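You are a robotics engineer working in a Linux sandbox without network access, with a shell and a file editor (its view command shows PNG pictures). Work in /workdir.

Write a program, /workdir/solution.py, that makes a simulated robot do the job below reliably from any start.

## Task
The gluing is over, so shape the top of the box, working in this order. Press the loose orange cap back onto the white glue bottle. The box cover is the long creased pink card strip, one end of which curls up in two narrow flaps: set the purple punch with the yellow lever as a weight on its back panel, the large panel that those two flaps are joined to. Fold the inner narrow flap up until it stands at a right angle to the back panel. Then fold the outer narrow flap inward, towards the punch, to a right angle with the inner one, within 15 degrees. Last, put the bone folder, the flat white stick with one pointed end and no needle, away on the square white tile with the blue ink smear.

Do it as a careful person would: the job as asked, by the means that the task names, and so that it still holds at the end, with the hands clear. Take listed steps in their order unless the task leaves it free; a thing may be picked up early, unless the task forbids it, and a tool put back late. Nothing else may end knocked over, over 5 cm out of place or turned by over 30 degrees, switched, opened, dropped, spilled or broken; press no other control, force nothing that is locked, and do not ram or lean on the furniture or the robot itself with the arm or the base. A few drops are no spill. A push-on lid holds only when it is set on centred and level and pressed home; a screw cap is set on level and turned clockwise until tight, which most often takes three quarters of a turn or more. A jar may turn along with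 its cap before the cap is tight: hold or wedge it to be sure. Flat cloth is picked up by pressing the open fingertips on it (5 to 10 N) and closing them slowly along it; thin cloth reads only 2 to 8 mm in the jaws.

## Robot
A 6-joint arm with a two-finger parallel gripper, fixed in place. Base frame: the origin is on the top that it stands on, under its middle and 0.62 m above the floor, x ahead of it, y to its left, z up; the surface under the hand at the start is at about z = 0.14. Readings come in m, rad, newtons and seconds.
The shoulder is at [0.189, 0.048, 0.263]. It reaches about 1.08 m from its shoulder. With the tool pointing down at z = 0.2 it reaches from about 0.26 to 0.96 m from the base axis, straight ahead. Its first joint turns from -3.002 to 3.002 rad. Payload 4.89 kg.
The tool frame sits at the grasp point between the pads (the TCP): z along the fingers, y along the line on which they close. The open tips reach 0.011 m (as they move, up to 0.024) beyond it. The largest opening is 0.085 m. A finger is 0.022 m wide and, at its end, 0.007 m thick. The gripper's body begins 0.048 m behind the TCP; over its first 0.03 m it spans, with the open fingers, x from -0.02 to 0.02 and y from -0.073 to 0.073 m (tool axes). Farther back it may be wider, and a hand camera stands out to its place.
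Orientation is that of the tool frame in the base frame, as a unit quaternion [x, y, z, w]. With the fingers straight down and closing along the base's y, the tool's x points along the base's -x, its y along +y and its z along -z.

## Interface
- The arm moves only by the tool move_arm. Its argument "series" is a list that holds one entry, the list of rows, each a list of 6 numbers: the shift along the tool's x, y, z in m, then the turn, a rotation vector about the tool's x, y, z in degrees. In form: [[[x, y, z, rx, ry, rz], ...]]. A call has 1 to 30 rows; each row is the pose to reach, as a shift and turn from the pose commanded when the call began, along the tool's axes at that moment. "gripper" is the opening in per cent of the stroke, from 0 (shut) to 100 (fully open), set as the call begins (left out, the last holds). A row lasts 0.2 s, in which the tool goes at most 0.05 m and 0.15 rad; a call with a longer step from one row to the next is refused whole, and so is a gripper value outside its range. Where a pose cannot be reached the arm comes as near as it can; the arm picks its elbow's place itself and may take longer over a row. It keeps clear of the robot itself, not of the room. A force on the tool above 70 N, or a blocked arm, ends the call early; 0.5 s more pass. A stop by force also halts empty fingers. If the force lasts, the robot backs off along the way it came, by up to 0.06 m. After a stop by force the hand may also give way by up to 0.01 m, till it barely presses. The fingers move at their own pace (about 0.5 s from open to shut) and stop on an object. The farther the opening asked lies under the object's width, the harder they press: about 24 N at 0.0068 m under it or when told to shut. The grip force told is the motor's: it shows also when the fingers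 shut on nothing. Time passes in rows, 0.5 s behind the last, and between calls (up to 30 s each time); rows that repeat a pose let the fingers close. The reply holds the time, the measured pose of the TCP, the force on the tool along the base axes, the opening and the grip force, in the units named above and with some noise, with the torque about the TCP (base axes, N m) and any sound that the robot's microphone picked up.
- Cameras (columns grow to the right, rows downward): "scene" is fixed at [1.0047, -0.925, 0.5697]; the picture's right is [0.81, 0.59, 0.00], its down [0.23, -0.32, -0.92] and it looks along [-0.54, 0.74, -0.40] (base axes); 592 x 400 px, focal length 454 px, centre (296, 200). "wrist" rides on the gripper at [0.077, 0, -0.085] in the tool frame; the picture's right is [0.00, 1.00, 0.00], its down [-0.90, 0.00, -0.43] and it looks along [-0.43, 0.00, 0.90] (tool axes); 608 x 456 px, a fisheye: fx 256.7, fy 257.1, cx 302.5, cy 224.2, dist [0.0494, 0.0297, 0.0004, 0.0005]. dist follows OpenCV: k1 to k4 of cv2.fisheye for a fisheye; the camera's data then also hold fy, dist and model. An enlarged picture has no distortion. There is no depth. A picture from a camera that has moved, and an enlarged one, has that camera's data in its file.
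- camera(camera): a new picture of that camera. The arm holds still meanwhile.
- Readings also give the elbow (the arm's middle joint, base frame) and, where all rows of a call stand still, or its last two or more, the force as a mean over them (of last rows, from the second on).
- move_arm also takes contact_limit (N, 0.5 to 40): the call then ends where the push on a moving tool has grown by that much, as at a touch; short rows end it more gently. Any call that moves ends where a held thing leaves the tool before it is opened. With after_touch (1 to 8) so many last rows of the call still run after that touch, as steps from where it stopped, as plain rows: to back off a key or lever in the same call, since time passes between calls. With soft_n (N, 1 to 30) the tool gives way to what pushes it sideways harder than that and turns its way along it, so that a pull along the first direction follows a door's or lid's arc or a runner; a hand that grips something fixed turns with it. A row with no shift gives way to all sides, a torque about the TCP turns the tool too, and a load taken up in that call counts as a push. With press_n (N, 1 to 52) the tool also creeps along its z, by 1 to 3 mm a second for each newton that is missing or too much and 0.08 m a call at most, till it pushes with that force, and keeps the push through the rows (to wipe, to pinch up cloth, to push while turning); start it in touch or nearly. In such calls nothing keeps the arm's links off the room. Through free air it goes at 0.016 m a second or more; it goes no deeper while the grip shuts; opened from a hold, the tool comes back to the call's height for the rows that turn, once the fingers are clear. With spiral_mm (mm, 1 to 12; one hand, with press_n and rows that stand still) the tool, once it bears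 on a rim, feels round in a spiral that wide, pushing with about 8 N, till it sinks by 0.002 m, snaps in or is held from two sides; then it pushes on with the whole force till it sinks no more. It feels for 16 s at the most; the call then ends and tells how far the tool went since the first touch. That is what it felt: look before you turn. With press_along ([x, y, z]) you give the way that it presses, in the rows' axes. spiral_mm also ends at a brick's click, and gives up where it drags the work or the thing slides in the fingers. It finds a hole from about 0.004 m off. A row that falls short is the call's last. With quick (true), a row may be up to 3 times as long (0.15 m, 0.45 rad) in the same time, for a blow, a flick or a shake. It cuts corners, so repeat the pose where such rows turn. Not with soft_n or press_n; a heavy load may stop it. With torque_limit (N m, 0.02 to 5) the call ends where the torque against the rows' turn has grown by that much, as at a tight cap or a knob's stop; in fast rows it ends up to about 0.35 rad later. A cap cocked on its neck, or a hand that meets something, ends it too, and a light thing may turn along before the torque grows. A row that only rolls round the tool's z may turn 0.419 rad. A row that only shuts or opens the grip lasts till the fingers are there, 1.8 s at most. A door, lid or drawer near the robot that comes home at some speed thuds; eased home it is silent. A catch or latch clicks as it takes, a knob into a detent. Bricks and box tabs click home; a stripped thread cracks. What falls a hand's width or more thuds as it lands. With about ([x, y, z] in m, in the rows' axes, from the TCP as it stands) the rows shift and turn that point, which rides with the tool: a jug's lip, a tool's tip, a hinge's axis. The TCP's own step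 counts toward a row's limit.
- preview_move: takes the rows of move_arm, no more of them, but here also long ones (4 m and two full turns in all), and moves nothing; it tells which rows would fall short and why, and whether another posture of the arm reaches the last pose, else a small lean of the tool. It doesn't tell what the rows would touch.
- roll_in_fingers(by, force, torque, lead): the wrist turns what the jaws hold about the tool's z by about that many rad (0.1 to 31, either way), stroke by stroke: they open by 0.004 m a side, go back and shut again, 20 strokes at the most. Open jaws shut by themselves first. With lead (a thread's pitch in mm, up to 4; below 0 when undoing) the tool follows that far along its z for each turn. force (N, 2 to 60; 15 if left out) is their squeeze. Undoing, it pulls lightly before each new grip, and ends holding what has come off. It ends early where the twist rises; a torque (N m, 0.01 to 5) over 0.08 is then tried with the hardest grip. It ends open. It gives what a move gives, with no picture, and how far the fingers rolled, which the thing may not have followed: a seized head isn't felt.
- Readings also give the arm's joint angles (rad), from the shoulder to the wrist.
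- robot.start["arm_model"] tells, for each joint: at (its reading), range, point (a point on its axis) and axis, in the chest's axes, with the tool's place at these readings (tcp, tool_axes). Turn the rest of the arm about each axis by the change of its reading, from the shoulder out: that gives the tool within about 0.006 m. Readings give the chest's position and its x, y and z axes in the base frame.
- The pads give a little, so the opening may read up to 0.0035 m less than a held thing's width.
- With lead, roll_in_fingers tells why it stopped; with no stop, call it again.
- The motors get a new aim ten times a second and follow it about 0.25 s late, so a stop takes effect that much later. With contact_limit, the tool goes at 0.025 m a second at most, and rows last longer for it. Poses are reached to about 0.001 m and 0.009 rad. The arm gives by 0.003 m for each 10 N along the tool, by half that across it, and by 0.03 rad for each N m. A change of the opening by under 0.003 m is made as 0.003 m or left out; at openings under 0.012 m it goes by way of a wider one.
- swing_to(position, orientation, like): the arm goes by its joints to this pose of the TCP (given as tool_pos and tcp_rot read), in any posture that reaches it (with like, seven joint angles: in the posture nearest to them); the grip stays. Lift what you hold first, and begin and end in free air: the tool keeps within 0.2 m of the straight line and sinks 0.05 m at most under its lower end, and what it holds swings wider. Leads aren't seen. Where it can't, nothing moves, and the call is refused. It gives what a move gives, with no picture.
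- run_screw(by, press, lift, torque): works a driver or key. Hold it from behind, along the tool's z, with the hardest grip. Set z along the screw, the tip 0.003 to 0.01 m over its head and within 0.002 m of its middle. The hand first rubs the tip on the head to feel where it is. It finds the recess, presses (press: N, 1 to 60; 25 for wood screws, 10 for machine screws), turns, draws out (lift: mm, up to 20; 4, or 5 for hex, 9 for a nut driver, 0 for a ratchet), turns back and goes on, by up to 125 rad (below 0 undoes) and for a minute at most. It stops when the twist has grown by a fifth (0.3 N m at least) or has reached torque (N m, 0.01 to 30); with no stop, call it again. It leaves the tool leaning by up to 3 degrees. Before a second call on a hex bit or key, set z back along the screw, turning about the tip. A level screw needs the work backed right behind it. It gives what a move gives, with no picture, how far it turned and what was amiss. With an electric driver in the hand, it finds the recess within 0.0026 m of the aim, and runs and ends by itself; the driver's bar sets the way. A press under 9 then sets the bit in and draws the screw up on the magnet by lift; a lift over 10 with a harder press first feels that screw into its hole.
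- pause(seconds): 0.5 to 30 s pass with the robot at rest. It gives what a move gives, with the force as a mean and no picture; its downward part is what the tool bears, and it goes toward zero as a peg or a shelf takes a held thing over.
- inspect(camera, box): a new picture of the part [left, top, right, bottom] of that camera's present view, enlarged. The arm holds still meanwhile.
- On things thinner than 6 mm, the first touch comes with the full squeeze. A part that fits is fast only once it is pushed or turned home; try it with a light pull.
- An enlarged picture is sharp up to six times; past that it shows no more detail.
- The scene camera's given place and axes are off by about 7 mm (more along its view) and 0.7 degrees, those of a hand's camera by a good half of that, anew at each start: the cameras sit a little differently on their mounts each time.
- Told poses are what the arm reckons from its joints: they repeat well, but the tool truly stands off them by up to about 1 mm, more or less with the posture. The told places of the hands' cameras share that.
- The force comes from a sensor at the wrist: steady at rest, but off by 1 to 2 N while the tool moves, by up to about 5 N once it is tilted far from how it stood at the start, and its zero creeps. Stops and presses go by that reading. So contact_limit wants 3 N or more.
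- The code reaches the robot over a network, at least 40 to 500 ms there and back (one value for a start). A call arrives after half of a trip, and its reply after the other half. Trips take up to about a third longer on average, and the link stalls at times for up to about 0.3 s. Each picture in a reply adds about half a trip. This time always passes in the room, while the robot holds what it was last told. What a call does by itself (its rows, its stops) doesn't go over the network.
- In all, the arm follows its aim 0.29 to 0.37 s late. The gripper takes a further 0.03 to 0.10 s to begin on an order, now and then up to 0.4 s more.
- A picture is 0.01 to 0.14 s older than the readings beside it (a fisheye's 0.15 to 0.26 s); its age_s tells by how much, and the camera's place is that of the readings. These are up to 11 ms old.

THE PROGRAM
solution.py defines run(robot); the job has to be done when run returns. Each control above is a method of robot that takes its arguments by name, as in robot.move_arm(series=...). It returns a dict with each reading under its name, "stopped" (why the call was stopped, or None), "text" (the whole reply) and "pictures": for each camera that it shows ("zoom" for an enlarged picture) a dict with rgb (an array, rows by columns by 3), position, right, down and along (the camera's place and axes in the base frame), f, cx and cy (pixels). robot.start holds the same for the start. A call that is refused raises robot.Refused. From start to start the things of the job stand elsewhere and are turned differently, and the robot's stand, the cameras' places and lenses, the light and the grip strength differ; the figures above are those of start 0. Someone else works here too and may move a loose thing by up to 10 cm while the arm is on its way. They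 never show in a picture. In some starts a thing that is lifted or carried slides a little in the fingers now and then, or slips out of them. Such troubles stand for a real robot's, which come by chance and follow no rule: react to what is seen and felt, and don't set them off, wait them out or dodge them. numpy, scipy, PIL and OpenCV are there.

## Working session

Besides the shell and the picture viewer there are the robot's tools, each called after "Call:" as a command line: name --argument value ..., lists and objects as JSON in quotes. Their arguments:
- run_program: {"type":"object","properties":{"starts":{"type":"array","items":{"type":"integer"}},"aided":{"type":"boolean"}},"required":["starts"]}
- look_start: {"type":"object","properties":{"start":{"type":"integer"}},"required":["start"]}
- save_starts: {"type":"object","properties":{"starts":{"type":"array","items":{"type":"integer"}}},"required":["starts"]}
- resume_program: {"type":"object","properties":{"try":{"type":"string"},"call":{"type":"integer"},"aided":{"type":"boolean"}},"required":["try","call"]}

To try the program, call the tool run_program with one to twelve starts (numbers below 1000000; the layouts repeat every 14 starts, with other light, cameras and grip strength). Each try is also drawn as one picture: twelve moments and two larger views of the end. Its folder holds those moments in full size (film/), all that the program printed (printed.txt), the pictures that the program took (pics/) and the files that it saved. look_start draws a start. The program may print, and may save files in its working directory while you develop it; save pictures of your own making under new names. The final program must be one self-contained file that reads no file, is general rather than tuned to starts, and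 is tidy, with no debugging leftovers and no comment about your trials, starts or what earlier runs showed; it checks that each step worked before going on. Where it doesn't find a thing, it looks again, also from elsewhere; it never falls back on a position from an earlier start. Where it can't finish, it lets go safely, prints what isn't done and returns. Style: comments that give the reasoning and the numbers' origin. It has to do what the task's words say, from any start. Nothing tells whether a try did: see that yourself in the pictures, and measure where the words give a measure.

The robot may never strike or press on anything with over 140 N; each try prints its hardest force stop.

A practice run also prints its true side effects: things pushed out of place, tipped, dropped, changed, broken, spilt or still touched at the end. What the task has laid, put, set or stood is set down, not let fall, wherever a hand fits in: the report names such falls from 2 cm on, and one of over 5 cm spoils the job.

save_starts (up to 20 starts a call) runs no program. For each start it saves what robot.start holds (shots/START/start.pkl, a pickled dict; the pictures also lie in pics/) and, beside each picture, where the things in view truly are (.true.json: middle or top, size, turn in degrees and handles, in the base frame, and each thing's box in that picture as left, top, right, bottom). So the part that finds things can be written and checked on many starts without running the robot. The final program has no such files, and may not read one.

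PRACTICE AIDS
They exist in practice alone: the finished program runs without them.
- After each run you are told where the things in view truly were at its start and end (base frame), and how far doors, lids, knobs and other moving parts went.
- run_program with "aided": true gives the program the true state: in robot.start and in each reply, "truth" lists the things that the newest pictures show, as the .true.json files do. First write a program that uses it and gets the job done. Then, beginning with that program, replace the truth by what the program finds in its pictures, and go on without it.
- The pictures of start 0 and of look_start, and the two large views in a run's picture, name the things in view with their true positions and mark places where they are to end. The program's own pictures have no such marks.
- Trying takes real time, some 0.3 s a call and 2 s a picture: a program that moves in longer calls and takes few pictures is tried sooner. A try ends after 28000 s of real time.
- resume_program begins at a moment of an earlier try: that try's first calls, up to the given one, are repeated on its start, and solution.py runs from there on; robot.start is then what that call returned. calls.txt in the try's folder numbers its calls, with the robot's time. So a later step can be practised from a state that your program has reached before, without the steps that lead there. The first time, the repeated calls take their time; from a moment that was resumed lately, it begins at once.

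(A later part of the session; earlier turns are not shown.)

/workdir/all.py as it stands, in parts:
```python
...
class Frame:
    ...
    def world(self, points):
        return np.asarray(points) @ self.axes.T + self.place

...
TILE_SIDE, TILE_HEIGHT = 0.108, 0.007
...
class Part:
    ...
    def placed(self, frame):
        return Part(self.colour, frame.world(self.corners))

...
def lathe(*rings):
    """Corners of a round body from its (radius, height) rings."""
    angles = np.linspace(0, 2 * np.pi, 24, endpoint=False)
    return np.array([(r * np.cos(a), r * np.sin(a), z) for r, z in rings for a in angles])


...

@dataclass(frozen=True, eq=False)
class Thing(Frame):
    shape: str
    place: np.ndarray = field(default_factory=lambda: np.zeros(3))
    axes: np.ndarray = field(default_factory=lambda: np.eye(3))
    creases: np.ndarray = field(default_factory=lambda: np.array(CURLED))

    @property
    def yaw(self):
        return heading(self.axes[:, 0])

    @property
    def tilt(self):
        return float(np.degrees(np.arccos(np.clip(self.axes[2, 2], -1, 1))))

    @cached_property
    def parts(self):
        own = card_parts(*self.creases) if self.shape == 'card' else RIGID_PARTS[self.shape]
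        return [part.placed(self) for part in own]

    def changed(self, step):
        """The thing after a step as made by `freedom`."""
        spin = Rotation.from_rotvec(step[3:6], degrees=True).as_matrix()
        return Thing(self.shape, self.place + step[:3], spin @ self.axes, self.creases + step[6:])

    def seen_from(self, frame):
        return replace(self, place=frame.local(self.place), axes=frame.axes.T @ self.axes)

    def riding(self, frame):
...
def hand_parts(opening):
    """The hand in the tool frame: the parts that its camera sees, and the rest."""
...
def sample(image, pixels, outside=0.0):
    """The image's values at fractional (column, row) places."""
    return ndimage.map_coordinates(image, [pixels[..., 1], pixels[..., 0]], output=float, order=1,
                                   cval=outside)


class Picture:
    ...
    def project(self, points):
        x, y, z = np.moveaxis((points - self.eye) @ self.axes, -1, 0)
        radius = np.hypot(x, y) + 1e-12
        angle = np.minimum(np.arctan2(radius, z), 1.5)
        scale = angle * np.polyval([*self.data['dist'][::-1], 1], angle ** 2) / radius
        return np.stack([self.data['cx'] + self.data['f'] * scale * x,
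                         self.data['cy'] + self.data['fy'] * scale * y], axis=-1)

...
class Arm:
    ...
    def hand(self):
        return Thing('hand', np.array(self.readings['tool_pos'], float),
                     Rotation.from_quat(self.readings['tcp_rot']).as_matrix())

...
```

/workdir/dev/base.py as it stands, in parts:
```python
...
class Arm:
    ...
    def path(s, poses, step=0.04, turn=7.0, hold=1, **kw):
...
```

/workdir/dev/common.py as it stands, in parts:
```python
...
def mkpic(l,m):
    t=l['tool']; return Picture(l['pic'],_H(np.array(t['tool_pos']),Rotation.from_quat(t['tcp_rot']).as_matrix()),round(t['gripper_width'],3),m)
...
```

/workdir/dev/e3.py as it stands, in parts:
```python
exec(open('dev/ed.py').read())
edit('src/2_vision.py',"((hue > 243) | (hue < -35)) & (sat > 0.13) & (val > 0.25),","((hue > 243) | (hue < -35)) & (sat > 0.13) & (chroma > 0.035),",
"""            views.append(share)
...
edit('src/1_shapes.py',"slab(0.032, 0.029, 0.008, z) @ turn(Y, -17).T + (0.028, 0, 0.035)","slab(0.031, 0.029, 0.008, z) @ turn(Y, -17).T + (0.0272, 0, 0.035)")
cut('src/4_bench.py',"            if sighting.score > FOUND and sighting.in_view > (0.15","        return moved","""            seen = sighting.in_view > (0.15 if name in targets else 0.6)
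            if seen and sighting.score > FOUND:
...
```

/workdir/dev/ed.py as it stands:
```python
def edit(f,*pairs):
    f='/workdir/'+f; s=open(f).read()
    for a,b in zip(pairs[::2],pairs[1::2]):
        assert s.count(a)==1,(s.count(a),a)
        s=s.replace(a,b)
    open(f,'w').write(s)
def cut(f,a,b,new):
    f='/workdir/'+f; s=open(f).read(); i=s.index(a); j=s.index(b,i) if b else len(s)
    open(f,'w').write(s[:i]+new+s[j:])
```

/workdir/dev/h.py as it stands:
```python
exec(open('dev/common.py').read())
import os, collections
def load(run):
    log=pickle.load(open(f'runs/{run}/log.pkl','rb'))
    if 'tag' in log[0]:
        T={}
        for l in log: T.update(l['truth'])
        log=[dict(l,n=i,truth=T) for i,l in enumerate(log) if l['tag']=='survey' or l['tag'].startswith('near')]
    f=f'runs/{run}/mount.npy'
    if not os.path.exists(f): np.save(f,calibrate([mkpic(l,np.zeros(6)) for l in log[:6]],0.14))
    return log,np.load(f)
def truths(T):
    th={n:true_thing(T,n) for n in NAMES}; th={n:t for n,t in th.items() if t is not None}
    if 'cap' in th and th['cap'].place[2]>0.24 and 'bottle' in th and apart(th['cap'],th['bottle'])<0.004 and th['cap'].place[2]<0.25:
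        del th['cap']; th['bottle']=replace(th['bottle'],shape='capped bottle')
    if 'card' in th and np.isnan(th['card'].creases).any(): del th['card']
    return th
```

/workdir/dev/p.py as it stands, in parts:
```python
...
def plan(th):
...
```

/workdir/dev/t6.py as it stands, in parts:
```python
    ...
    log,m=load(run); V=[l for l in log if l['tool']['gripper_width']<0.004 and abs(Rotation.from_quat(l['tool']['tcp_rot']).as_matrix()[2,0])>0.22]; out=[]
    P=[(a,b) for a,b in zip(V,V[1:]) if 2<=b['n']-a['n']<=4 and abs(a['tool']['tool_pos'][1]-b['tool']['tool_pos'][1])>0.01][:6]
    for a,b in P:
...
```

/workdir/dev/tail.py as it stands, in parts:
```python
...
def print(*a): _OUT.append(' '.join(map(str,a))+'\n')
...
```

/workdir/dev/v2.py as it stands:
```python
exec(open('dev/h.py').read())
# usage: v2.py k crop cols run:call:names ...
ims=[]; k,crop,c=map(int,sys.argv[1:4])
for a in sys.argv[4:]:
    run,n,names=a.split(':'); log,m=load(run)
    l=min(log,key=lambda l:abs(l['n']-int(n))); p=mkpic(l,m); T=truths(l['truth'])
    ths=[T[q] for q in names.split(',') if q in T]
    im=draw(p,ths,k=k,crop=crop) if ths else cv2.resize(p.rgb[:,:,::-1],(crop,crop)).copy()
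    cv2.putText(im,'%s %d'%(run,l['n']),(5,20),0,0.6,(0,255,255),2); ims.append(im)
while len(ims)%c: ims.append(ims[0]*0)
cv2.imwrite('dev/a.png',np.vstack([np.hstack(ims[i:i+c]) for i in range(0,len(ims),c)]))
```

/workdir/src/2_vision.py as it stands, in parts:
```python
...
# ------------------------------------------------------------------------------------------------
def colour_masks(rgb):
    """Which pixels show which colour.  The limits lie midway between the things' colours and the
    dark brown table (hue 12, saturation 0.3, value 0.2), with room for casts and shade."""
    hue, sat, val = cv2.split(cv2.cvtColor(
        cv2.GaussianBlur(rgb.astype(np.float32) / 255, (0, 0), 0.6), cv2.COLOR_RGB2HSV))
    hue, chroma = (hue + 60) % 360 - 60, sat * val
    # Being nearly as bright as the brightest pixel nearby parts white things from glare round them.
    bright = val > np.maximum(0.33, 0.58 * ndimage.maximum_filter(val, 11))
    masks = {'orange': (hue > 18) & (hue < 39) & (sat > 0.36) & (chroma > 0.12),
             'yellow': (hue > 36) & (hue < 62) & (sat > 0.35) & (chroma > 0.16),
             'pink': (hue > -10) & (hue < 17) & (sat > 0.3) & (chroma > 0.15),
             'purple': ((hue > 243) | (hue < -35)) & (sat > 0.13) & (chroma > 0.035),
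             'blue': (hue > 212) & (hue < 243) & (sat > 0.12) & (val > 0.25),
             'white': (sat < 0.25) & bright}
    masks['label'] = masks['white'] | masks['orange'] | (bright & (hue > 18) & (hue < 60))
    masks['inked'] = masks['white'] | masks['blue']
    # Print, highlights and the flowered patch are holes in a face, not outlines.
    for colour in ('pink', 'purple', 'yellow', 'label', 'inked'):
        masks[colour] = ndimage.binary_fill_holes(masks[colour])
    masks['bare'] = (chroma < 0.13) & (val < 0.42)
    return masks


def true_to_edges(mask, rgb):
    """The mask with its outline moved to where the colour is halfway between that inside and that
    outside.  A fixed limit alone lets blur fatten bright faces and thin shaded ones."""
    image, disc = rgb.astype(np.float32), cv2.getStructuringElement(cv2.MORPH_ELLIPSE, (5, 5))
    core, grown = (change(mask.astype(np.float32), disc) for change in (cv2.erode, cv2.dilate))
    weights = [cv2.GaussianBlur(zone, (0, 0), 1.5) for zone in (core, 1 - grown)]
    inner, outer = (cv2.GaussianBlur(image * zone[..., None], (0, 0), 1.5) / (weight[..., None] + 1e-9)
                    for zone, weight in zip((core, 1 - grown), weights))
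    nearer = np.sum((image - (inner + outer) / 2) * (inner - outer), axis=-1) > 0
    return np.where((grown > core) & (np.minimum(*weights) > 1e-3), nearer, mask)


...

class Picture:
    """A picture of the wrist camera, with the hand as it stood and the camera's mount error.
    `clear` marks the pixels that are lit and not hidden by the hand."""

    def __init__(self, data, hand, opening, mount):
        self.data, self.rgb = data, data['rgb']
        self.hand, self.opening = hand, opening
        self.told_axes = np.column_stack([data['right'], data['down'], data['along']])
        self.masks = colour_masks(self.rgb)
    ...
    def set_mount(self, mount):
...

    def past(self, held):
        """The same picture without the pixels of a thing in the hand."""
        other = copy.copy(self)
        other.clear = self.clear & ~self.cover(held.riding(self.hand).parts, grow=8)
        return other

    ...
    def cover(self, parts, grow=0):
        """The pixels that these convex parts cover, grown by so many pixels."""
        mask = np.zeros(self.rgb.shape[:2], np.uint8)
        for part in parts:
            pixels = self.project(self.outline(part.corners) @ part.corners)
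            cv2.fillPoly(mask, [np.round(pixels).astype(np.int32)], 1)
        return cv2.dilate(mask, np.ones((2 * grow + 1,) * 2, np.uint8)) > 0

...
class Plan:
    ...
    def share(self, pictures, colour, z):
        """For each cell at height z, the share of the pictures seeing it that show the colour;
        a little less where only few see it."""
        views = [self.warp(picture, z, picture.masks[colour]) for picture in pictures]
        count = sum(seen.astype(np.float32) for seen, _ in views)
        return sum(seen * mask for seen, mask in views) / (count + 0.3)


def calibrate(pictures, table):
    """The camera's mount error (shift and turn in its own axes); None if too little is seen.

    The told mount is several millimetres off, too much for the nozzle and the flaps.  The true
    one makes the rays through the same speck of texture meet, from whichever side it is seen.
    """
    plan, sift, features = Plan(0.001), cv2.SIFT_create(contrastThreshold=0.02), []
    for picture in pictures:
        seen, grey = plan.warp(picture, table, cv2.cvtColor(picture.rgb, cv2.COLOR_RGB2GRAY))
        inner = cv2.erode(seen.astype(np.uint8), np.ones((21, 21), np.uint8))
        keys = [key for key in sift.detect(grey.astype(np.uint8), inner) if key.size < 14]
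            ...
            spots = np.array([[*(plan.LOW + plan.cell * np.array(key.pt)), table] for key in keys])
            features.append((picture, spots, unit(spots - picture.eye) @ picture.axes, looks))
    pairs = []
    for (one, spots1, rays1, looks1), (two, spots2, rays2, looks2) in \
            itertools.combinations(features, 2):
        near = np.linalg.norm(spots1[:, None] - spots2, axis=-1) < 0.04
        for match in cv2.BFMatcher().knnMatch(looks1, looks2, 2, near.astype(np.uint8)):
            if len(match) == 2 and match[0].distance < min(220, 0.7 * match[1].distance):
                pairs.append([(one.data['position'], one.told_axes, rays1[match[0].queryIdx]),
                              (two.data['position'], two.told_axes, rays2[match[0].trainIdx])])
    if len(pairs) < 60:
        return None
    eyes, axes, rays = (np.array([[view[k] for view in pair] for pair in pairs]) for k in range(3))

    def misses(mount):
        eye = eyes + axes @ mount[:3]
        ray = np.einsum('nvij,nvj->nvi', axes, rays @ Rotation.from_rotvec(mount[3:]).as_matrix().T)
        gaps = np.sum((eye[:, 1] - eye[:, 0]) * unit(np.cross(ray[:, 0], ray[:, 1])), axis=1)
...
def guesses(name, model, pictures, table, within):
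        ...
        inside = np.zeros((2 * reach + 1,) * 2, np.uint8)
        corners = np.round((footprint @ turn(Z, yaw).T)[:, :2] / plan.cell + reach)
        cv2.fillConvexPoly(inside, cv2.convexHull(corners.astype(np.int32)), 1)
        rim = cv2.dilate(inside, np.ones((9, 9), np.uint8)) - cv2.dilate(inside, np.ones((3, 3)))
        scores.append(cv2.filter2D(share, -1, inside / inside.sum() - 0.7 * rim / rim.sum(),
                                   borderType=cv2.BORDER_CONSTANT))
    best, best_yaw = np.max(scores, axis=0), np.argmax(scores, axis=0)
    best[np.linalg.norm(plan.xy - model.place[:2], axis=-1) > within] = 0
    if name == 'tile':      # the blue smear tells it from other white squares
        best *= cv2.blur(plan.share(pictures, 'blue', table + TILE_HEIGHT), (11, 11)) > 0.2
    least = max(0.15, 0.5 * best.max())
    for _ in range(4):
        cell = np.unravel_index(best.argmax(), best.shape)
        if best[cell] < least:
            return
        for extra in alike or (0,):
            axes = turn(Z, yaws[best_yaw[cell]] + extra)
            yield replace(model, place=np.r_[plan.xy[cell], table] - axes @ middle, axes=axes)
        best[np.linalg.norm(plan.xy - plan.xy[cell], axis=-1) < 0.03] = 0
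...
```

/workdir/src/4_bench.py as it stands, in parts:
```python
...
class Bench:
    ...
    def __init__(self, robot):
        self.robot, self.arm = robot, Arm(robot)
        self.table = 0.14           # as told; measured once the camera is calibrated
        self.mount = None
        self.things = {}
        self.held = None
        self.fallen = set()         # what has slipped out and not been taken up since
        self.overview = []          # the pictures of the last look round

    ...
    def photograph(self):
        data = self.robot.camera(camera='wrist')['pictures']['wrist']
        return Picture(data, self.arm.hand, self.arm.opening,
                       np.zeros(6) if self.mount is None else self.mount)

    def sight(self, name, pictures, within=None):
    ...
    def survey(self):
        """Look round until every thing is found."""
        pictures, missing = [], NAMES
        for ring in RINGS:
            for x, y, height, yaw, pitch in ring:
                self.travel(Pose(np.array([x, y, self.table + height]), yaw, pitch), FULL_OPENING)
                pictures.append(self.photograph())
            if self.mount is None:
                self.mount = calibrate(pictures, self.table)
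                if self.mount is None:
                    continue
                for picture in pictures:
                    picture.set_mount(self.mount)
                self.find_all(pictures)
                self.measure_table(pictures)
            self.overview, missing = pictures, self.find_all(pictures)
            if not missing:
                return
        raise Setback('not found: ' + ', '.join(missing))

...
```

View /workdir/dev/a.png

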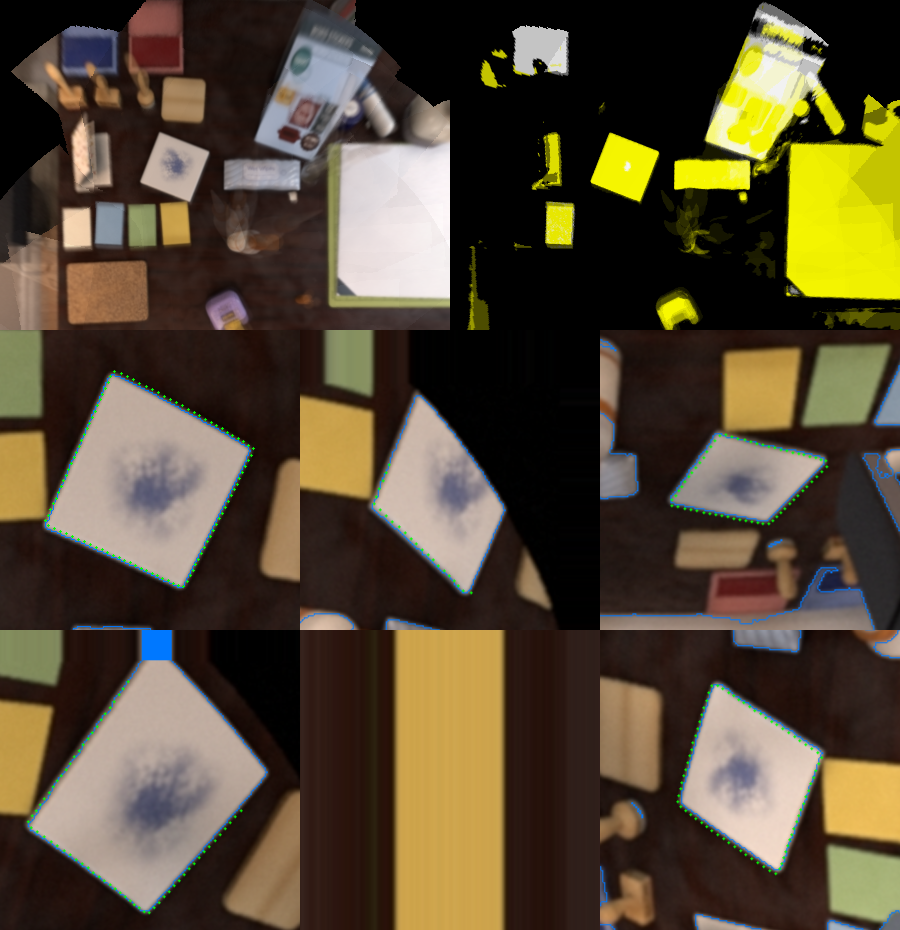

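```bash
cd /workdir && cat > dev/t12.py <<'E'
exec(open('dev/h.py').read())
runs=sorted(os.path.basename(os.path.dirname(f)) for p in sys.argv[1:] for f in glob.glob(f'runs/{p}/log.pkl')); done=set()
for run in runs:
    s=run.split('start')[1]
    if s in done: continue
    done.add(s); log,m=load(run); P=[mkpic(l,m) for l in log[:6]]; th=truths(log[5]['truth'])
    def col(pts):
        v=[]
        for p in P:
            u=p.project(pts); ok=sample(p.clear,u)>.99
            if ok.mean()>.8: v.append([np.median(sample(p.rgb[...,k],u[ok])) for k in range(3)])
        return np.array(v)
    t=th['tile']; rim=col(t.world(lathe((0.048,0.007)))); mid=col(t.world(lathe((0.004,0.007),(0.01,0.007)))); pk=col(th['card'].world(lathe((0.02,0.001)))); tb=col(np.array([0.5,-0.45,0.14])+lathe((0.02,0)))
    f=lambda v:str(np.median(v,0).astype(int).tolist())
    print(s.rjust(3),'rim',f(rim),'R/B %.2f G/m %.2f'%(np.median(rim[:,0]/rim[:,2]),np.median(rim[:,1]/np.sqrt(rim[:,0]*rim[:,2]))),'range',rim[:,1].min().astype(int),rim[:,1].max().astype(int),'mid',f(mid),'pink',f(pk),'table',f(tb))
E
python3 dev/t12.py '009*' '010*' '016*' '017*' '008*'
```

```text
  0 rim [191, 192, 188] R/B 1.00 G/m 1.01 range 166 219 mid [99, 109, 138] pink [207, 128, 117] table [62, 43, 36]
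  1 rim [195, 196, 200] R/B 0.98 G/m 0.99 range 174 208 mid [105, 114, 150] pink [222, 134, 123] table [74, 52, 44]
 10 rim [254, 254, 252] R/B 1.01 G/m 1.00 range 253 254 mid [146, 152, 187] pink [254, 161, 149] table [82, 56, 47]
  2 rim [199, 194, 185] R/B 1.07 G/m 1.01 range 186 202 mid [104, 109, 130] pink [199, 120, 105] table [57, 38, 30]
  3 rim [204, 202, 200] R/B 1.02 G/m 1.00 range 148 208 mid [100, 110, 143] pink [212, 128, 117] table [66, 45, 37]
  4 rim [189, 199, 199] R/B 0.95 G/m 1.03 range 186 211 mid [90, 105, 136] pink [211, 136, 125] table [62, 47, 40]
  9 rim [233, 226, 216] R/B 1.05 G/m 1.01 range 181 243 mid [124, 131, 158] pink [246, 152, 136] table [77, 53, 44]
  5 rim [172, 166, 165] R/B 1.03 G/m 0.99 range 147 171 mid [84, 90, 121] pink [189, 110, 103] table [51, 33, 28]
  6 rim [201, 203, 201] R/B 0.99 G/m 1.01 range 182 212 mid [97, 108, 141] pink [215, 132, 121] table [66, 46, 37]
  7 rim [214, 212, 207] R/B 1.03 G/m 1.01 range 206 217 mid [118, 125, 156] pink [214, 130, 118] table [64, 43, 36]
 11 rim [195, 192, 181] R/B 1.07 G/m 1.02 range 164 192 mid [93, 97, 115] pink [212, 127, 110] table [60, 42, 33]
 12 rim [253, 249, 244] R/B 1.03 G/m 1.01 range 246 253 mid [137, 146, 180] pink [254, 166, 148] table [80, 54, 43]
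 13 rim [201, 195, 189] R/B 1.07 G/m 1.00 range 183 206 mid [105, 108, 131] pink [212, 126, 111] table [65, 42, 34]
 14 rim [214, 209, 208] R/B 1.00 G/m 0.99 range 193 254 mid [117, 126, 164] pink [244, 149, 139] table [74, 50, 42]
 15 rim [203, 201, 185] R/B 1.08 G/m 1.04 range 165 218 mid [106, 115, 138] pink [225, 135, 112] table [72, 49, 37]
 17 rim [184, 182, 178] R/B 1.03 G/m 1.00 range 166 208 mid [96, 104, 134] pink [206, 124, 112] table [61, 41, 33]
 18 rim [203, 207, 203] R/B 1.00 G/m 1.02 range 178 223 mid [100, 111, 141] pink [211, 132, 118] table [62, 43, 34]
  8 rim [204, 205, 202] R/B 1.01 G/m 1.01 range 174 232 mid [112, 123, 157] pink [228, 139, 124] table [69, 48, 39]
 16 rim [222, 214, 204] R/B 1.09 G/m 1.01 range 209 220 mid [112, 118, 146] pink [221, 132, 116] table [66, 44, 35]
 19 rim [191, 173, 161] R/B 1.19 G/m 0.99 range 151 193 mid [99, 96, 113] pink [212, 116, 100] table [67, 42, 33]
 20 rim [210, 205, 201] R/B 1.04 G/m 1.00 range 167 220 mid [106, 113, 143] pink [218, 129, 115] table [68, 45, 36]
 21 rim [243, 243, 244] R/B 1.00 G/m 1.00 range 232 254 mid [141, 151, 188] pink [243, 153, 145] table [77, 54, 46]
 22 rim [161, 176, 184] R/B 0.88 G/m 1.02 range 150 198 mid [93, 110, 143] pink [182, 120, 115] table [51, 39, 34]
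 23 rim [213, 211, 202] R/B 1.05 G/m 1.02 range 182 224 mid [120, 128, 151] pink [233, 142, 125] table [70, 49, 39]
 24 rim [215, 219, 221] R/B 0.97 G/m 1.01 range 210 228 mid [121, 133, 168] pink [222, 144, 135] table [58, 40, 34]
 25 rim [216, 222, 222] R/B 0.96 G/m 1.02 range 186 228 mid [104, 115, 145] pink [224, 144, 133] table [70, 53, 48]
 26 rim [205, 204, 200] R/B 1.03 G/m 1.01 range 193 215 mid [102, 110, 139] pink [210, 127, 115] table [64, 43, 35]
```

```bash
cd /workdir && cat >> dev/t12.py <<'E'
    px=np.vstack([cv2.GaussianBlur(p.rgb,(0,0),1.5)[p.clear][::5] for p in P]).astype(float); px=px[px.max(1)<250]; lo=px.min(1); px=px[(lo>0.7*px.max(1))&(lo>110)]
    w=np.median(px,0); r=np.median(px/px[:,1:2],0); print('      W',len(px),w.astype(int),'R/B %.2f G/m %.2f'%(r[0]/r[2],1/np.sqrt(r[0]*r[2])),'-> pink',(np.median(pk,0)/r).astype(int),'rim',(np.median(rim,0)/r).astype(int))
E
python3 dev/t12.py '009*' '010*' '016*' '017*' '008*' | awk 'NR%2==1{a=$1" "$7" "$9} NR%2==0{print a,$0}'
```

```text
0 1.00 1.01       W 32352 [158 166 167] R/B 0.97 G/m 1.01 -> pink [211 128 116] rim [195 192 187]
1 0.98 0.99       W 31646 [160 169 163] R/B 1.02 G/m 0.99 -> pink [219 134 123] rim [192 196 200]
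10 1.01 1.00       W 27302 [184 180 175] R/B 1.03 G/m 0.99 -> pink [248 161 149] rim [248 254 252]
2 1.07 1.01       W 30839 [166 170 173] R/B 0.98 G/m 1.01 -> pink [203 120 105] rim [203 194 185]
3 1.02 1.00       W 32941 [163 167 172] R/B 0.97 G/m 1.00 -> pink [215 128 116] rim [207 202 197]
4 0.95 1.03       W 29647 [164 170 171] R/B 0.95 G/m 1.02 -> pink [222 136 125] rim [198 199 199]
9 1.05 1.01       W 34213 [174 174 161] R/B 1.05 G/m 1.01 -> pink [242 152 140] rim [229 226 223]
5 1.03 0.99       W 33038 [156 156 170] R/B 0.96 G/m 0.98 -> pink [190 110  99] rim [173 166 159]
6 0.99 1.01       W 29769 [158 169 169] R/B 0.98 G/m 1.00 -> pink [218 132 120] rim [204 203 200]
7 1.03 1.01       W 33657 [163 172 177] R/B 0.98 G/m 1.00 -> pink [217 130 117] rim [216 212 205]
11 1.07 1.02       W 32745 [161 161 161] R/B 1.05 G/m 1.01 -> pink [210 127 114] rim [193 192 188]
12 1.03 1.01       W 32337 [183 181 174] R/B 1.05 G/m 1.00 -> pink [248 166 152] rim [247 249 251]
13 1.07 1.00       W 35610 [172 170 176] R/B 1.00 G/m 0.99 -> pink [209 126 110] rim [199 195 187]
14 1.00 0.99       W 29258 [175 171 171] R/B 1.01 G/m 0.99 -> pink [240 149 138] rim [211 209 206]
15 1.08 1.04       W 32789 [172 169 164] R/B 1.11 G/m 1.03 -> pink [219 135 121] rim [198 201 200]
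17 1.03 1.00       W 32698 [160 168 174] R/B 0.97 G/m 1.00 -> pink [210 124 110] rim [187 182 175]
18 1.00 1.02       W 32183 [162 175 178] R/B 0.97 G/m 1.01 -> pink [217 132 118] rim [209 207 203]
8 1.01 1.01       W 31182 [165 172 165] R/B 1.04 G/m 1.01 -> pink [226 139 127] rim [202 205 208]
16 1.09 1.01       W 28909 [169 172 174] R/B 1.02 G/m 1.00 -> pink [219 132 117] rim [220 214 206]
19 1.19 0.99       W 33728 [178 162 159] R/B 1.11 G/m 0.98 -> pink [197 116 102] rim [177 173 165]
20 1.04 1.00       W 33125 [169 171 171] R/B 1.02 G/m 1.00 -> pink [216 129 116] rim [207 205 202]
21 1.00 1.00       W 32840 [173 172 167] R/B 1.00 G/m 0.99 -> pink [241 153 144] rim [241 243 242]
22 0.88 1.02       W 30904 [144 156 153] R/B 0.90 G/m 1.03 -> pink [197 120 112] rim [174 176 179]
23 1.05 1.02       W 28482 [167 170 167] R/B 1.05 G/m 1.01 -> pink [230 142 129] rim [211 211 210]
24 0.97 1.01       W 33075 [167 173 173] R/B 0.97 G/m 1.01 -> pink [226 144 134] rim [219 219 219]
25 0.96 1.02       W 39809 [167 170 166] R/B 0.98 G/m 1.02 -> pink [229 144 134] rim [221 222 224]
26 1.03 1.01       W 33166 [158 165 170] R/B 0.97 G/m 1.00 -> pink [215 127 114] rim [209 204 197]
```

```bash
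cd /workdir && python3 - <<'E'
import pickle
print([l['n'] for l in pickle.load(open('runs/017_start22/log.pkl','rb'))])
E
python3 dev/v2.py 3 420 4 017_start22:100:card,punch 017_start22:102:card,punch 017_start22:152:card,punch 017_start22:154:card,punch 017_start22:80:card,punch 017_start22:82:card,punch 017_start22:139:card,punch 017_start22:141:card,punch
```

```text
[3, 5, 7, 9, 11, 13, 15, 17, 23, 32, 34, 36, 41, 43, 46, 49, 51, 58, 63, 65, 68, 71, 79, 82, 86, 88, 90, 92, 94, 96, 99, 102, 105, 112, 115, 118, 125, 128, 131, 138, 141, 144, 151, 154, 157, 159, 167, 172, 174, 177]
```

View /workdir/dev/a.png

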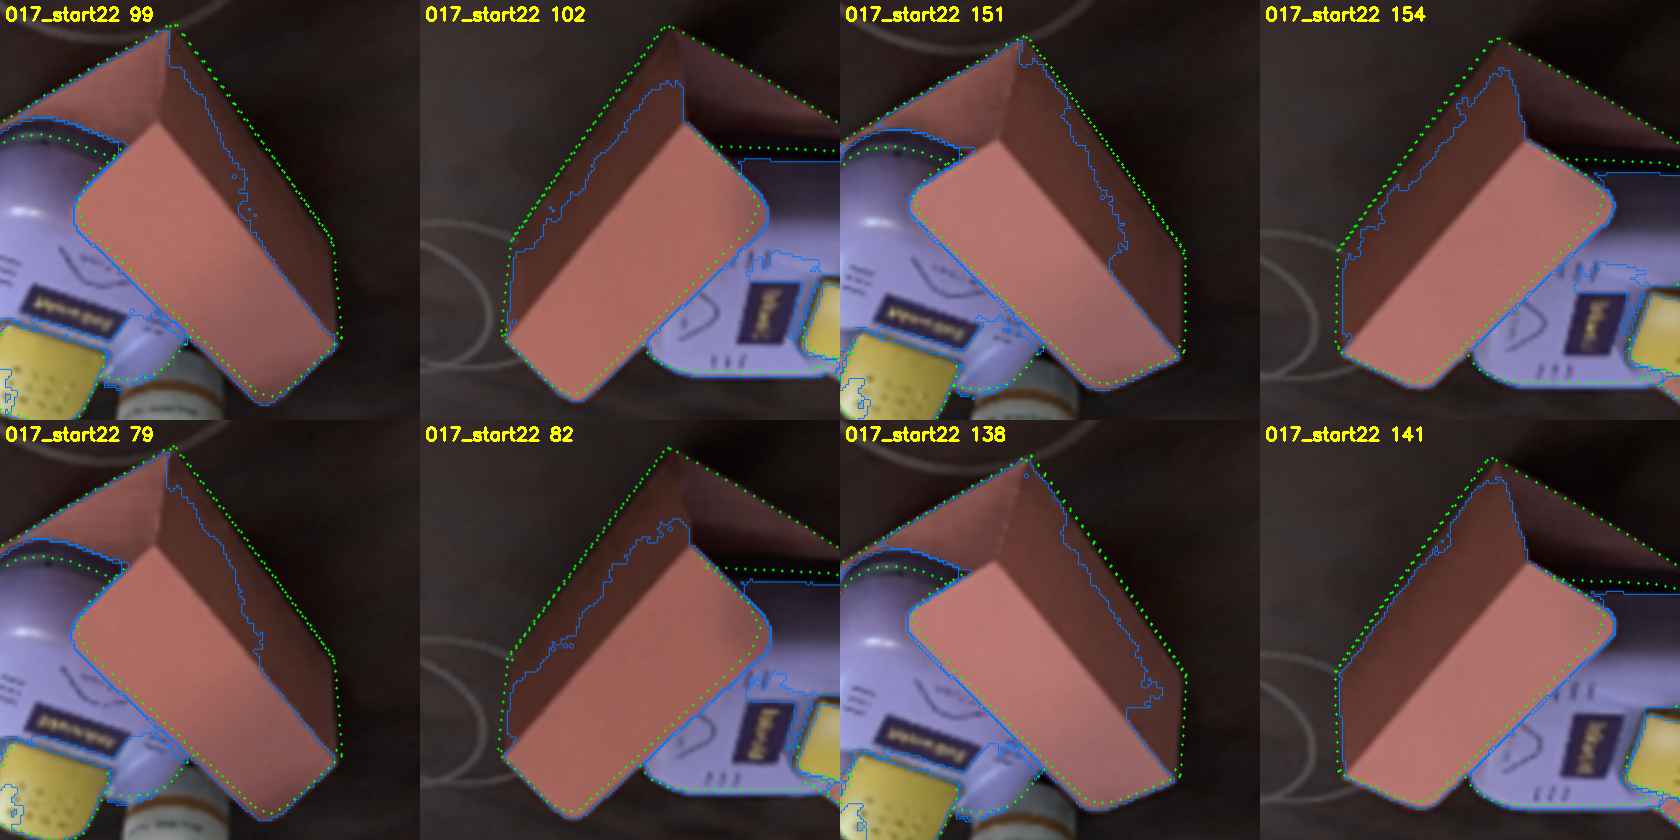

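```bash
cd /workdir && cat > dev/t13.py <<'E'
exec(open('dev/h.py').read())
runs=sorted(os.path.basename(os.path.dirname(f)) for p in sys.argv[1:] for f in glob.glob(f'runs/{p}/log.pkl')); done=set(); R=collections.defaultdict(list)
for run in runs:
    s=run.split('start')[1]
    if s in done: continue
    done.add(s); log,m=load(run); P=[mkpic(l,m) for l in log[:6]]; th=truths(log[5]['truth'])
    def col(pts):
        v=[]
        for p in P:
            u=p.project(pts); ok=sample(p.clear,u)>.99
            if ok.mean()>.8: v.append([np.median(sample(p.rgb[...,k],u[ok])) for k in range(3)])
        return np.median(v,0)
    rim=col(th['tile'].world(lathe((0.048,0.007)))); pk=col(th['card'].world(lathe((0.02,0.001))))
    px=np.vstack([cv2.GaussianBlur(p.rgb,(0,0),1.5)[p.clear][::5] for p in P]).astype(float); al=px; px=px[px.max(1)<250]; lo=px.min(1)
    c=px[(lo>0.7*px.max(1))&(lo>110)]; lo2=c.min(1)
    for k,w in dict(none=np.ones(3),med=np.median(c/c[:,1:2],0),mean=c.mean(0),top=c[lo2>np.median(lo2)].mean(0),top5=px[lo>np.percentile(lo,95)].mean(0),grey=px.mean(0),p90=np.percentile(px,90,axis=0),p95=np.percentile(px,95,axis=0)).items():
        a,b=pk/w,rim/w
        if pk[0]<250: R[k].append([a[0]/a[2],a[0]/a[1],b[0]/b[2],b[0]/b[1],a[1]])
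for k,v in R.items(): v=np.array(v); print(k,v.mean(0).round(3),(v.std(0)/v.mean(0)).round(3),v[:,0].min().round(2),v[:,0].max().round(2))
E
python3 dev/t13.py '009*' '010*' '016*' '017*' '008*'
```

```text
none [  1.814   1.637   1.028   1.006 132.87 ] [0.063 0.037 0.057 0.034 0.079] 1.58 2.13
med [  1.813   1.643   1.028   1.01  132.87 ] [0.04  0.023 0.036 0.017 0.079] 1.67 1.92
mean [1.831 1.651 1.038 1.014 0.771] [0.045 0.021 0.038 0.014 0.068] 1.67 1.94
top [1.885 1.671 1.069 1.027 0.668] [0.035 0.021 0.029 0.015 0.081] 1.75 2.0
top5 [1.876 1.671 1.064 1.027 0.624] [0.039 0.022 0.031 0.015 0.083] 1.75 2.03
grey [1.342 1.357 0.761 0.834 1.593] [0.025 0.016 0.027 0.012 0.035] 1.27 1.41
p90 [1.429 1.397 0.811 0.858 0.791] [0.053 0.026 0.048 0.023 0.048] 1.29 1.58
p95 [1.658 1.472 0.94  0.905 0.686] [0.061 0.039 0.055 0.034 0.058] 1.47 1.82
```

```bash
cd /workdir && cat dev/t5.py; cat > /tmp/e.py <<'E'
exec(open('/workdir/dev/ed.py').read())
cut('src/2_vision.py',"def colour_masks(rgb):","def true_to_edges",'''def flooded(mask, rgb, maybe):
    """The mask grown through the `maybe` pixels, by up to 20 px, as far as the nearest real edges."""
    gap = cv2.distanceTransform(np.uint8(~mask), cv2.DIST_L2, 3)
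    markers = np.where(ndimage.binary_erosion(mask), 1, 2 * ((gap > 20) | ~(maybe | mask)))
    return mask | (cv2.watershed(cv2.GaussianBlur(rgb, (0, 0), 1), markers.astype(np.int32)) == 1)


def colour_masks(rgb):
    """Which pixels show which colour.  The limits lie midway between the things' colours and the
    dark brown table (hue 12, saturation 0.3, value 0.2), with room for casts and shade."""
    smooth = cv2.GaussianBlur(rgb.astype(np.float32) / 255, (0, 0), 0.6)
    hue, sat, val = cv2.split(cv2.cvtColor(smooth, cv2.COLOR_RGB2HSV))
    hue, chroma = (hue + 60) % 360 - 60, sat * val
    # Being nearly as bright as the brightest pixel nearby parts white things from glare round them.
    bright = val > np.maximum(0.33, 0.58 * ndimage.maximum_filter(val, 11))
    # Pink in shade is much like the table, so no limit alone parts the two.
    reddish = (hue > -10) & (hue < 17) & (sat > 0.3)
    masks = {'orange': (hue > 18) & (hue < 39) & (sat > 0.36) & (chroma > 0.12),
             'yellow': (hue > 36) & (hue < 62) & (sat > 0.35) & (chroma > 0.16),
             'pink': flooded(reddish & (chroma > 0.15), rgb, reddish & (chroma > 0.07)),
             'purple': ((hue > 243) | (hue < -35)) & (sat > 0.13) & (chroma > 0.035),
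             'white': (sat < 0.25) & bright}
    masks['label'] = masks['white'] | masks['orange'] | (bright & (hue > 18) & (hue < 60))
    masks['inked'] = masks['white']
    # Print, ink, highlights and the flowered patch are holes in a face, not outlines.
    for colour in ('pink', 'purple', 'yellow', 'label', 'inked'):
        masks[colour] = ndimage.binary_fill_holes(masks[colour])
    masks['bare'] = (chroma < 0.13) & (val < 0.42)
    masks['blueness'] = (smooth[..., 2] - smooth[..., 0]) / (val + 0.01)
    return masks


''')
cut('src/2_vision.py',"class Picture:","    def past(",'''@dataclass(frozen=True, eq=False)
class Calibration:
    """The wrist camera's mount error (shift and turn in its own axes), and gains for its colours."""
    mount: np.ndarray
    gains: np.ndarray


UNCALIBRATED = Calibration(np.zeros(6), np.ones(3))


class Picture:
    """A picture of the wrist camera, with the hand as it stood.  `clear` marks the pixels that are
    lit and not hidden by the hand."""

    def __init__(self, data, hand, opening, calibration):
        self.data, self.hand, self.opening = data, hand, opening
        self.rgb = np.clip(data['rgb'] * calibration.gains, 0, 255).astype(np.uint8)
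        self.masks, self.distances = colour_masks(self.rgb), {}
        told_axes = np.column_stack([data['right'], data['down'], data['along']])
        self.eye = data['position'] + told_axes @ calibration.mount[:3]
        self.axes = told_axes @ Rotation.from_rotvec(calibration.mount[3:]).as_matrix()
        rows, columns = np.indices(self.rgb.shape[:2])
        # The lens goes dark at 1.2 focal lengths from the middle.
        lit = np.hypot(columns - data['cx'], rows - data['cy']) < 1.13 * data['f']
        fingers = [part.placed(hand) for part in hand_parts(opening)[0]]
        self.clear = ndimage.binary_erosion(lit, iterations=2) & ~self.cover(fingers, grow=3)

''')
edit('src/2_vision.py','''def calibrate(pictures, table):
    """The camera's mount error (shift and turn in its own axes); None if too little is seen.
''','''def colour_gains(pictures):
    """Gains that take out the camera's cast and brightness.  They give the look round the mean
    colour that it has through a neutral camera, which is mostly that of the table."""
    mean = np.vstack([picture.rgb[picture.clear] for picture in pictures]).mean(axis=0)
    return np.clip(MEAN_COLOUR / mean, 0.8, 1.25)


def mount_error(pictures, table):
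    """The error of the camera's told mount; None if too little is seen.
''',"(one.data['position'], one.told_axes,","(one.eye, one.axes,","(two.data['position'], two.told_axes,","(two.eye, two.axes,",
"UNCALIBRATED = Calibration(np.zeros(6), np.ones(3))\n","UNCALIBRATED = Calibration(np.zeros(6), np.ones(3))\nMEAN_COLOUR = np.array([100.0, 85.0, 76.0])\n",
"""    if name == 'tile':      # the blue smear tells it from other white squares
        best *= cv2.blur(plan.share(pictures, 'blue', table + TILE_HEIGHT), (11, 11)) > 0.2
""","""    if name == 'tile':      # the smear makes its middle 0.1 bluer than the square as a whole
        blueness = plan.share(pictures, 'blueness', table + TILE_HEIGHT)
        best *= cv2.blur(blueness, (11, 11)) - cv2.blur(blueness, (25, 25)) > 0.04
""")
edit('src/4_bench.py',"        self.mount = None\n","        self.calibration = UNCALIBRATED\n",
"""        return Picture(data, self.arm.hand, self.arm.opening,
                       np.zeros(6) if self.mount is None else self.mount)
""","""        return Picture(data, self.arm.hand, self.arm.opening, self.calibration)
""","""            if self.mount is None:
                self.mount = calibrate(pictures, self.table)
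                if self.mount is None:
                    continue
                for picture in pictures:
                    picture.set_mount(self.mount)
""","""            if self.calibration is UNCALIBRATED:
                mount = mount_error(pictures, self.table)
                if mount is None:
                    continue
                self.calibration = Calibration(mount, colour_gains(pictures))
                pictures = [Picture(each.data, each.hand, each.opening, self.calibration)
                            for each in pictures]
""")
edit('dev/h.py',"""    if not os.path.exists(f): np.save(f,calibrate([mkpic(l,np.zeros(6)) for l in log[:6]],0.14))
    return log,np.load(f)""","""    P=[mkpic(l,UNCALIBRATED) for l in log[:6]]
    if not os.path.exists(f): np.save(f,mount_error(P,0.14))
    return log,Calibration(np.load(f),colour_gains(P) if not os.environ.get('NOWB') else np.ones(3))""")
E
python3 /tmp/e.py; cat > dev/t14.py <<'E'
exec(open('dev/h.py').read())
runs=sorted(os.path.basename(os.path.dirname(f)) for p in sys.argv[1:] for f in glob.glob(f'runs/{p}/log.pkl')); M=[]
for run in runs:
    log,m=load(run); M.append(MEAN_COLOUR/m.gains)
M=np.array(M); print(M.mean(0),M.min(0),M.max(0))
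E
python3 dev/t14.py '010*' '016*' '017*'
```

```text
exec(open('dev/h.py').read())
R=collections.defaultdict(list); rng=np.random.default_rng(0); t0=time.time()
runs=sorted(os.path.basename(os.path.dirname(f)) for p in sys.argv[1:] for f in glob.glob(f'runs/{p}/log.pkl'))
for run in runs:
    log,m=load(run)
    for l in log[:22]:
        p=mkpic(l,m); th=truths(l['truth'])
        if any(t.place[2]>0.15 for t in th.values()): continue
        for n,t in th.items():
            if np.linalg.norm(t.place-p.eye)>0.36: continue
            r=fit(t.shifted(np.r_[rng.normal(0,0.002,2),0]),[p],on_table(n),[o for k,o in th.items() if k!=n])
            if r.in_view>0.6: R[n].append((r.score,apart(r.thing,t)*1e3,run,l['n']))
for n,v in R.items():
    s=np.array([x[:2] for x in v]); print('%-7s'%n,len(v),'score',np.round(np.percentile(s[:,0],[0,2,10,50]),2),'err',np.round(np.percentile(s[:,1],[50,90,100]),1),[(x[2][2:],x[3]) for x in sorted(v)[:3]],[(x[2][2:],x[3],round(x[0],2),round(x[1])) for x in sorted(v,key=lambda x:-x[1])[:3]])
print('%.0fs'%(time.time()-t0))
[105.59815072  88.44725875  79.30534761] [85.24710544 72.08025935 67.01090201] [125.   106.25  95.  ]
```

```bash
cd /workdir && sed -i 's/np.array(\[100.0, 85.0, 76.0\])/np.array([105.0, 88.0, 79.0])/; s/MEAN_COLOUR \/ mean, 0.8, 1.25/MEAN_COLOUR \/ mean, 0.75, 1.33/' src/2_vision.py && sed -i 's/on_table(n)/ON_TABLE/' dev/t5.py && sed -i "s/>0.01\]\[:6\]/>0.01 and b['n']!=89][:7]/" dev/t6.py && (NOWB=1 python3 dev/t6.py '010*' '016*' '017*' > /tmp/w.txt &) ; V=1 python3 dev/t6.py '010*' '016*' '017*' > /tmp/v.txt; grep -E "start(22|19)|^flat|^up|^done" /tmp/v.txt; sleep 8; echo NOWB; cat /tmp/w.txt
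```

```text
017_start19 22,57: 0.6 -1.2 1.6 | 22,57: 1.2 -2.6 3.1 | 22,57: 2.1 -3.9 3.4 | 89,57: 0.6 0.2 0.8 | 92,88: 0.6 1.2 2.0 | 92,88: 0.7 0.5 1.0 | 92,88: 0.7 1.6 2.4
017_start22 22,57: -0.0 2.0 -1.0 | 22,57: 0.3 1.9 -1.8 | 90,57: 1.6 0.9 -3.3 | 90,57: 1.5 1.0 -7.8 | 98,57: 1.5 -0.1 -3.8 | 94,57: 1.3 0.4 -3.4 | 97,78: 1.5 -0.5 -3.1
flat 61 x,a,b,score mean [-0.17 -0.74  0.66  0.91] sd [0.93 1.14 1.44 0.06] max [2.5 3.9 5.2] min score 0.81
up 33 x,a,b,score mean [-0.1   0.36 -0.8   0.9 ] sd [0.88 0.28 2.34 0.03] max [1.7 1.  7.8] min score 0.83
done 53 x,a,b,score mean [-0.41  0.62  0.36  0.89] sd [0.82 0.67 1.13 0.04] max [1.9 2.6 3.1] min score 0.82
NOWB
flat 61 x,a,b,score mean [-0.12 -0.84  0.68  0.89] sd [0.88 1.08 1.59 0.08] max [2.4 3.7 5.7] min score 0.64
up 33 x,a,b,score mean [-0.07  0.25 -0.29  0.88] sd [0.89 0.25 2.05 0.04] max [1.7 0.7 4.5] min score 0.78
done 53 x,a,b,score mean [-0.4   0.64  0.42  0.88] sd [0.82 0.66 1.08 0.04] max [1.9 2.5 2.9] min score 0.79
```

```bash
cd /workdir && (NOWB=1 python3 dev/t5.py '016*' '017*' > /tmp/w.txt &) ; python3 dev/t5.py '016*' '017*' | cut -c1-200; sleep 10; echo NOWB; cut -c1-75 /tmp/w.txt
```

```text
punch   265 score [0.44 0.49 0.62 0.88] err [ 1.5  2.6 13.3] [('6_start14', 60), ('7_start23', 58), ('6_start18', 60)] [('7_start25', 34, 0.67, 13), ('6_start15', 47, 0.58, 11), ('6_start11', 44, 0.78
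card    225 score [0.63 0.75 0.84 0.97] err [1.2 2.1 7.3] [('6_start18', 55), ('7_start23', 53), ('7_start24', 70)] [('6_start13', 33, 0.84, 7), ('7_start23', 7, 0.82, 4), ('6_start12', 9, 0.93, 4)]
folder  96 score [0.7  0.77 0.87 0.97] err [1.4 2.8 5. ] [('7_start21', 40), ('7_start24', 43), ('7_start25', 72)] [('7_start24', 17, 0.85, 5), ('6_start13', 33, 0.97, 4), ('7_start16', 57, 0.92, 3)]
bottle  165 score [0.55 0.6  0.74 0.92] err [1.2 1.9 4.1] [('7_start20', 9), ('7_start23', 11), ('7_start21', 11)] [('7_start22', 46, 0.88, 4), ('7_start22', 71, 0.75, 3), ('7_start22', 68, 0.87, 3)]
tile    31 score [0.95 0.96 0.98 0.99] err [1.4 2.2 3.7] [('7_start20', 57), ('7_start20', 9), ('7_start23', 42)] [('7_start25', 9, 0.99, 4), ('7_start25', 32, 0.99, 3), ('6_start17', 9, 0.99, 2)]
cap     55 score [0.94 0.97 0.97 0.97] err [1.2 1.8 2.1] [('7_start23', 15), ('7_start26', 15), ('6_start12', 5)] [('7_start25', 15, 0.97, 2), ('6_start13', 7, 0.97, 2), ('7_start19', 13, 0.97, 2)]
123s
NOWB
punch   265 score [0.35 0.48 0.58 0.85] err [ 1.6  2.6 13.5] [('7_start22',
card    225 score [0.54 0.67 0.79 0.96] err [1.3 2.2 9.5] [('7_start22', 63
folder  96 score [0.76 0.8  0.88 0.97] err [1.5 2.8 5. ] [('7_start24', 43)
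bottle  165 score [0.51 0.57 0.72 0.91] err [1.2 1.9 4.2] [('7_start19', 11
tile    31 score [0.93 0.94 0.98 0.99] err [1.4 2.2 3.7] [('7_start20', 9),
cap     55 score [0.92 0.95 0.97 0.97] err [1.2 1.8 2.2] [('7_start22', 15)
120s
```

```bash
cd /workdir && python3 dev/v2.py 2 300 4 017_start25:34:punch 016_start15:47:punch 016_start11:44:punch 016_start14:60:punch 017_start23:58:punch 016_start18:60:punch 017_start22:51:punch 017_start16:49:punch
```

```text
(no output)
```

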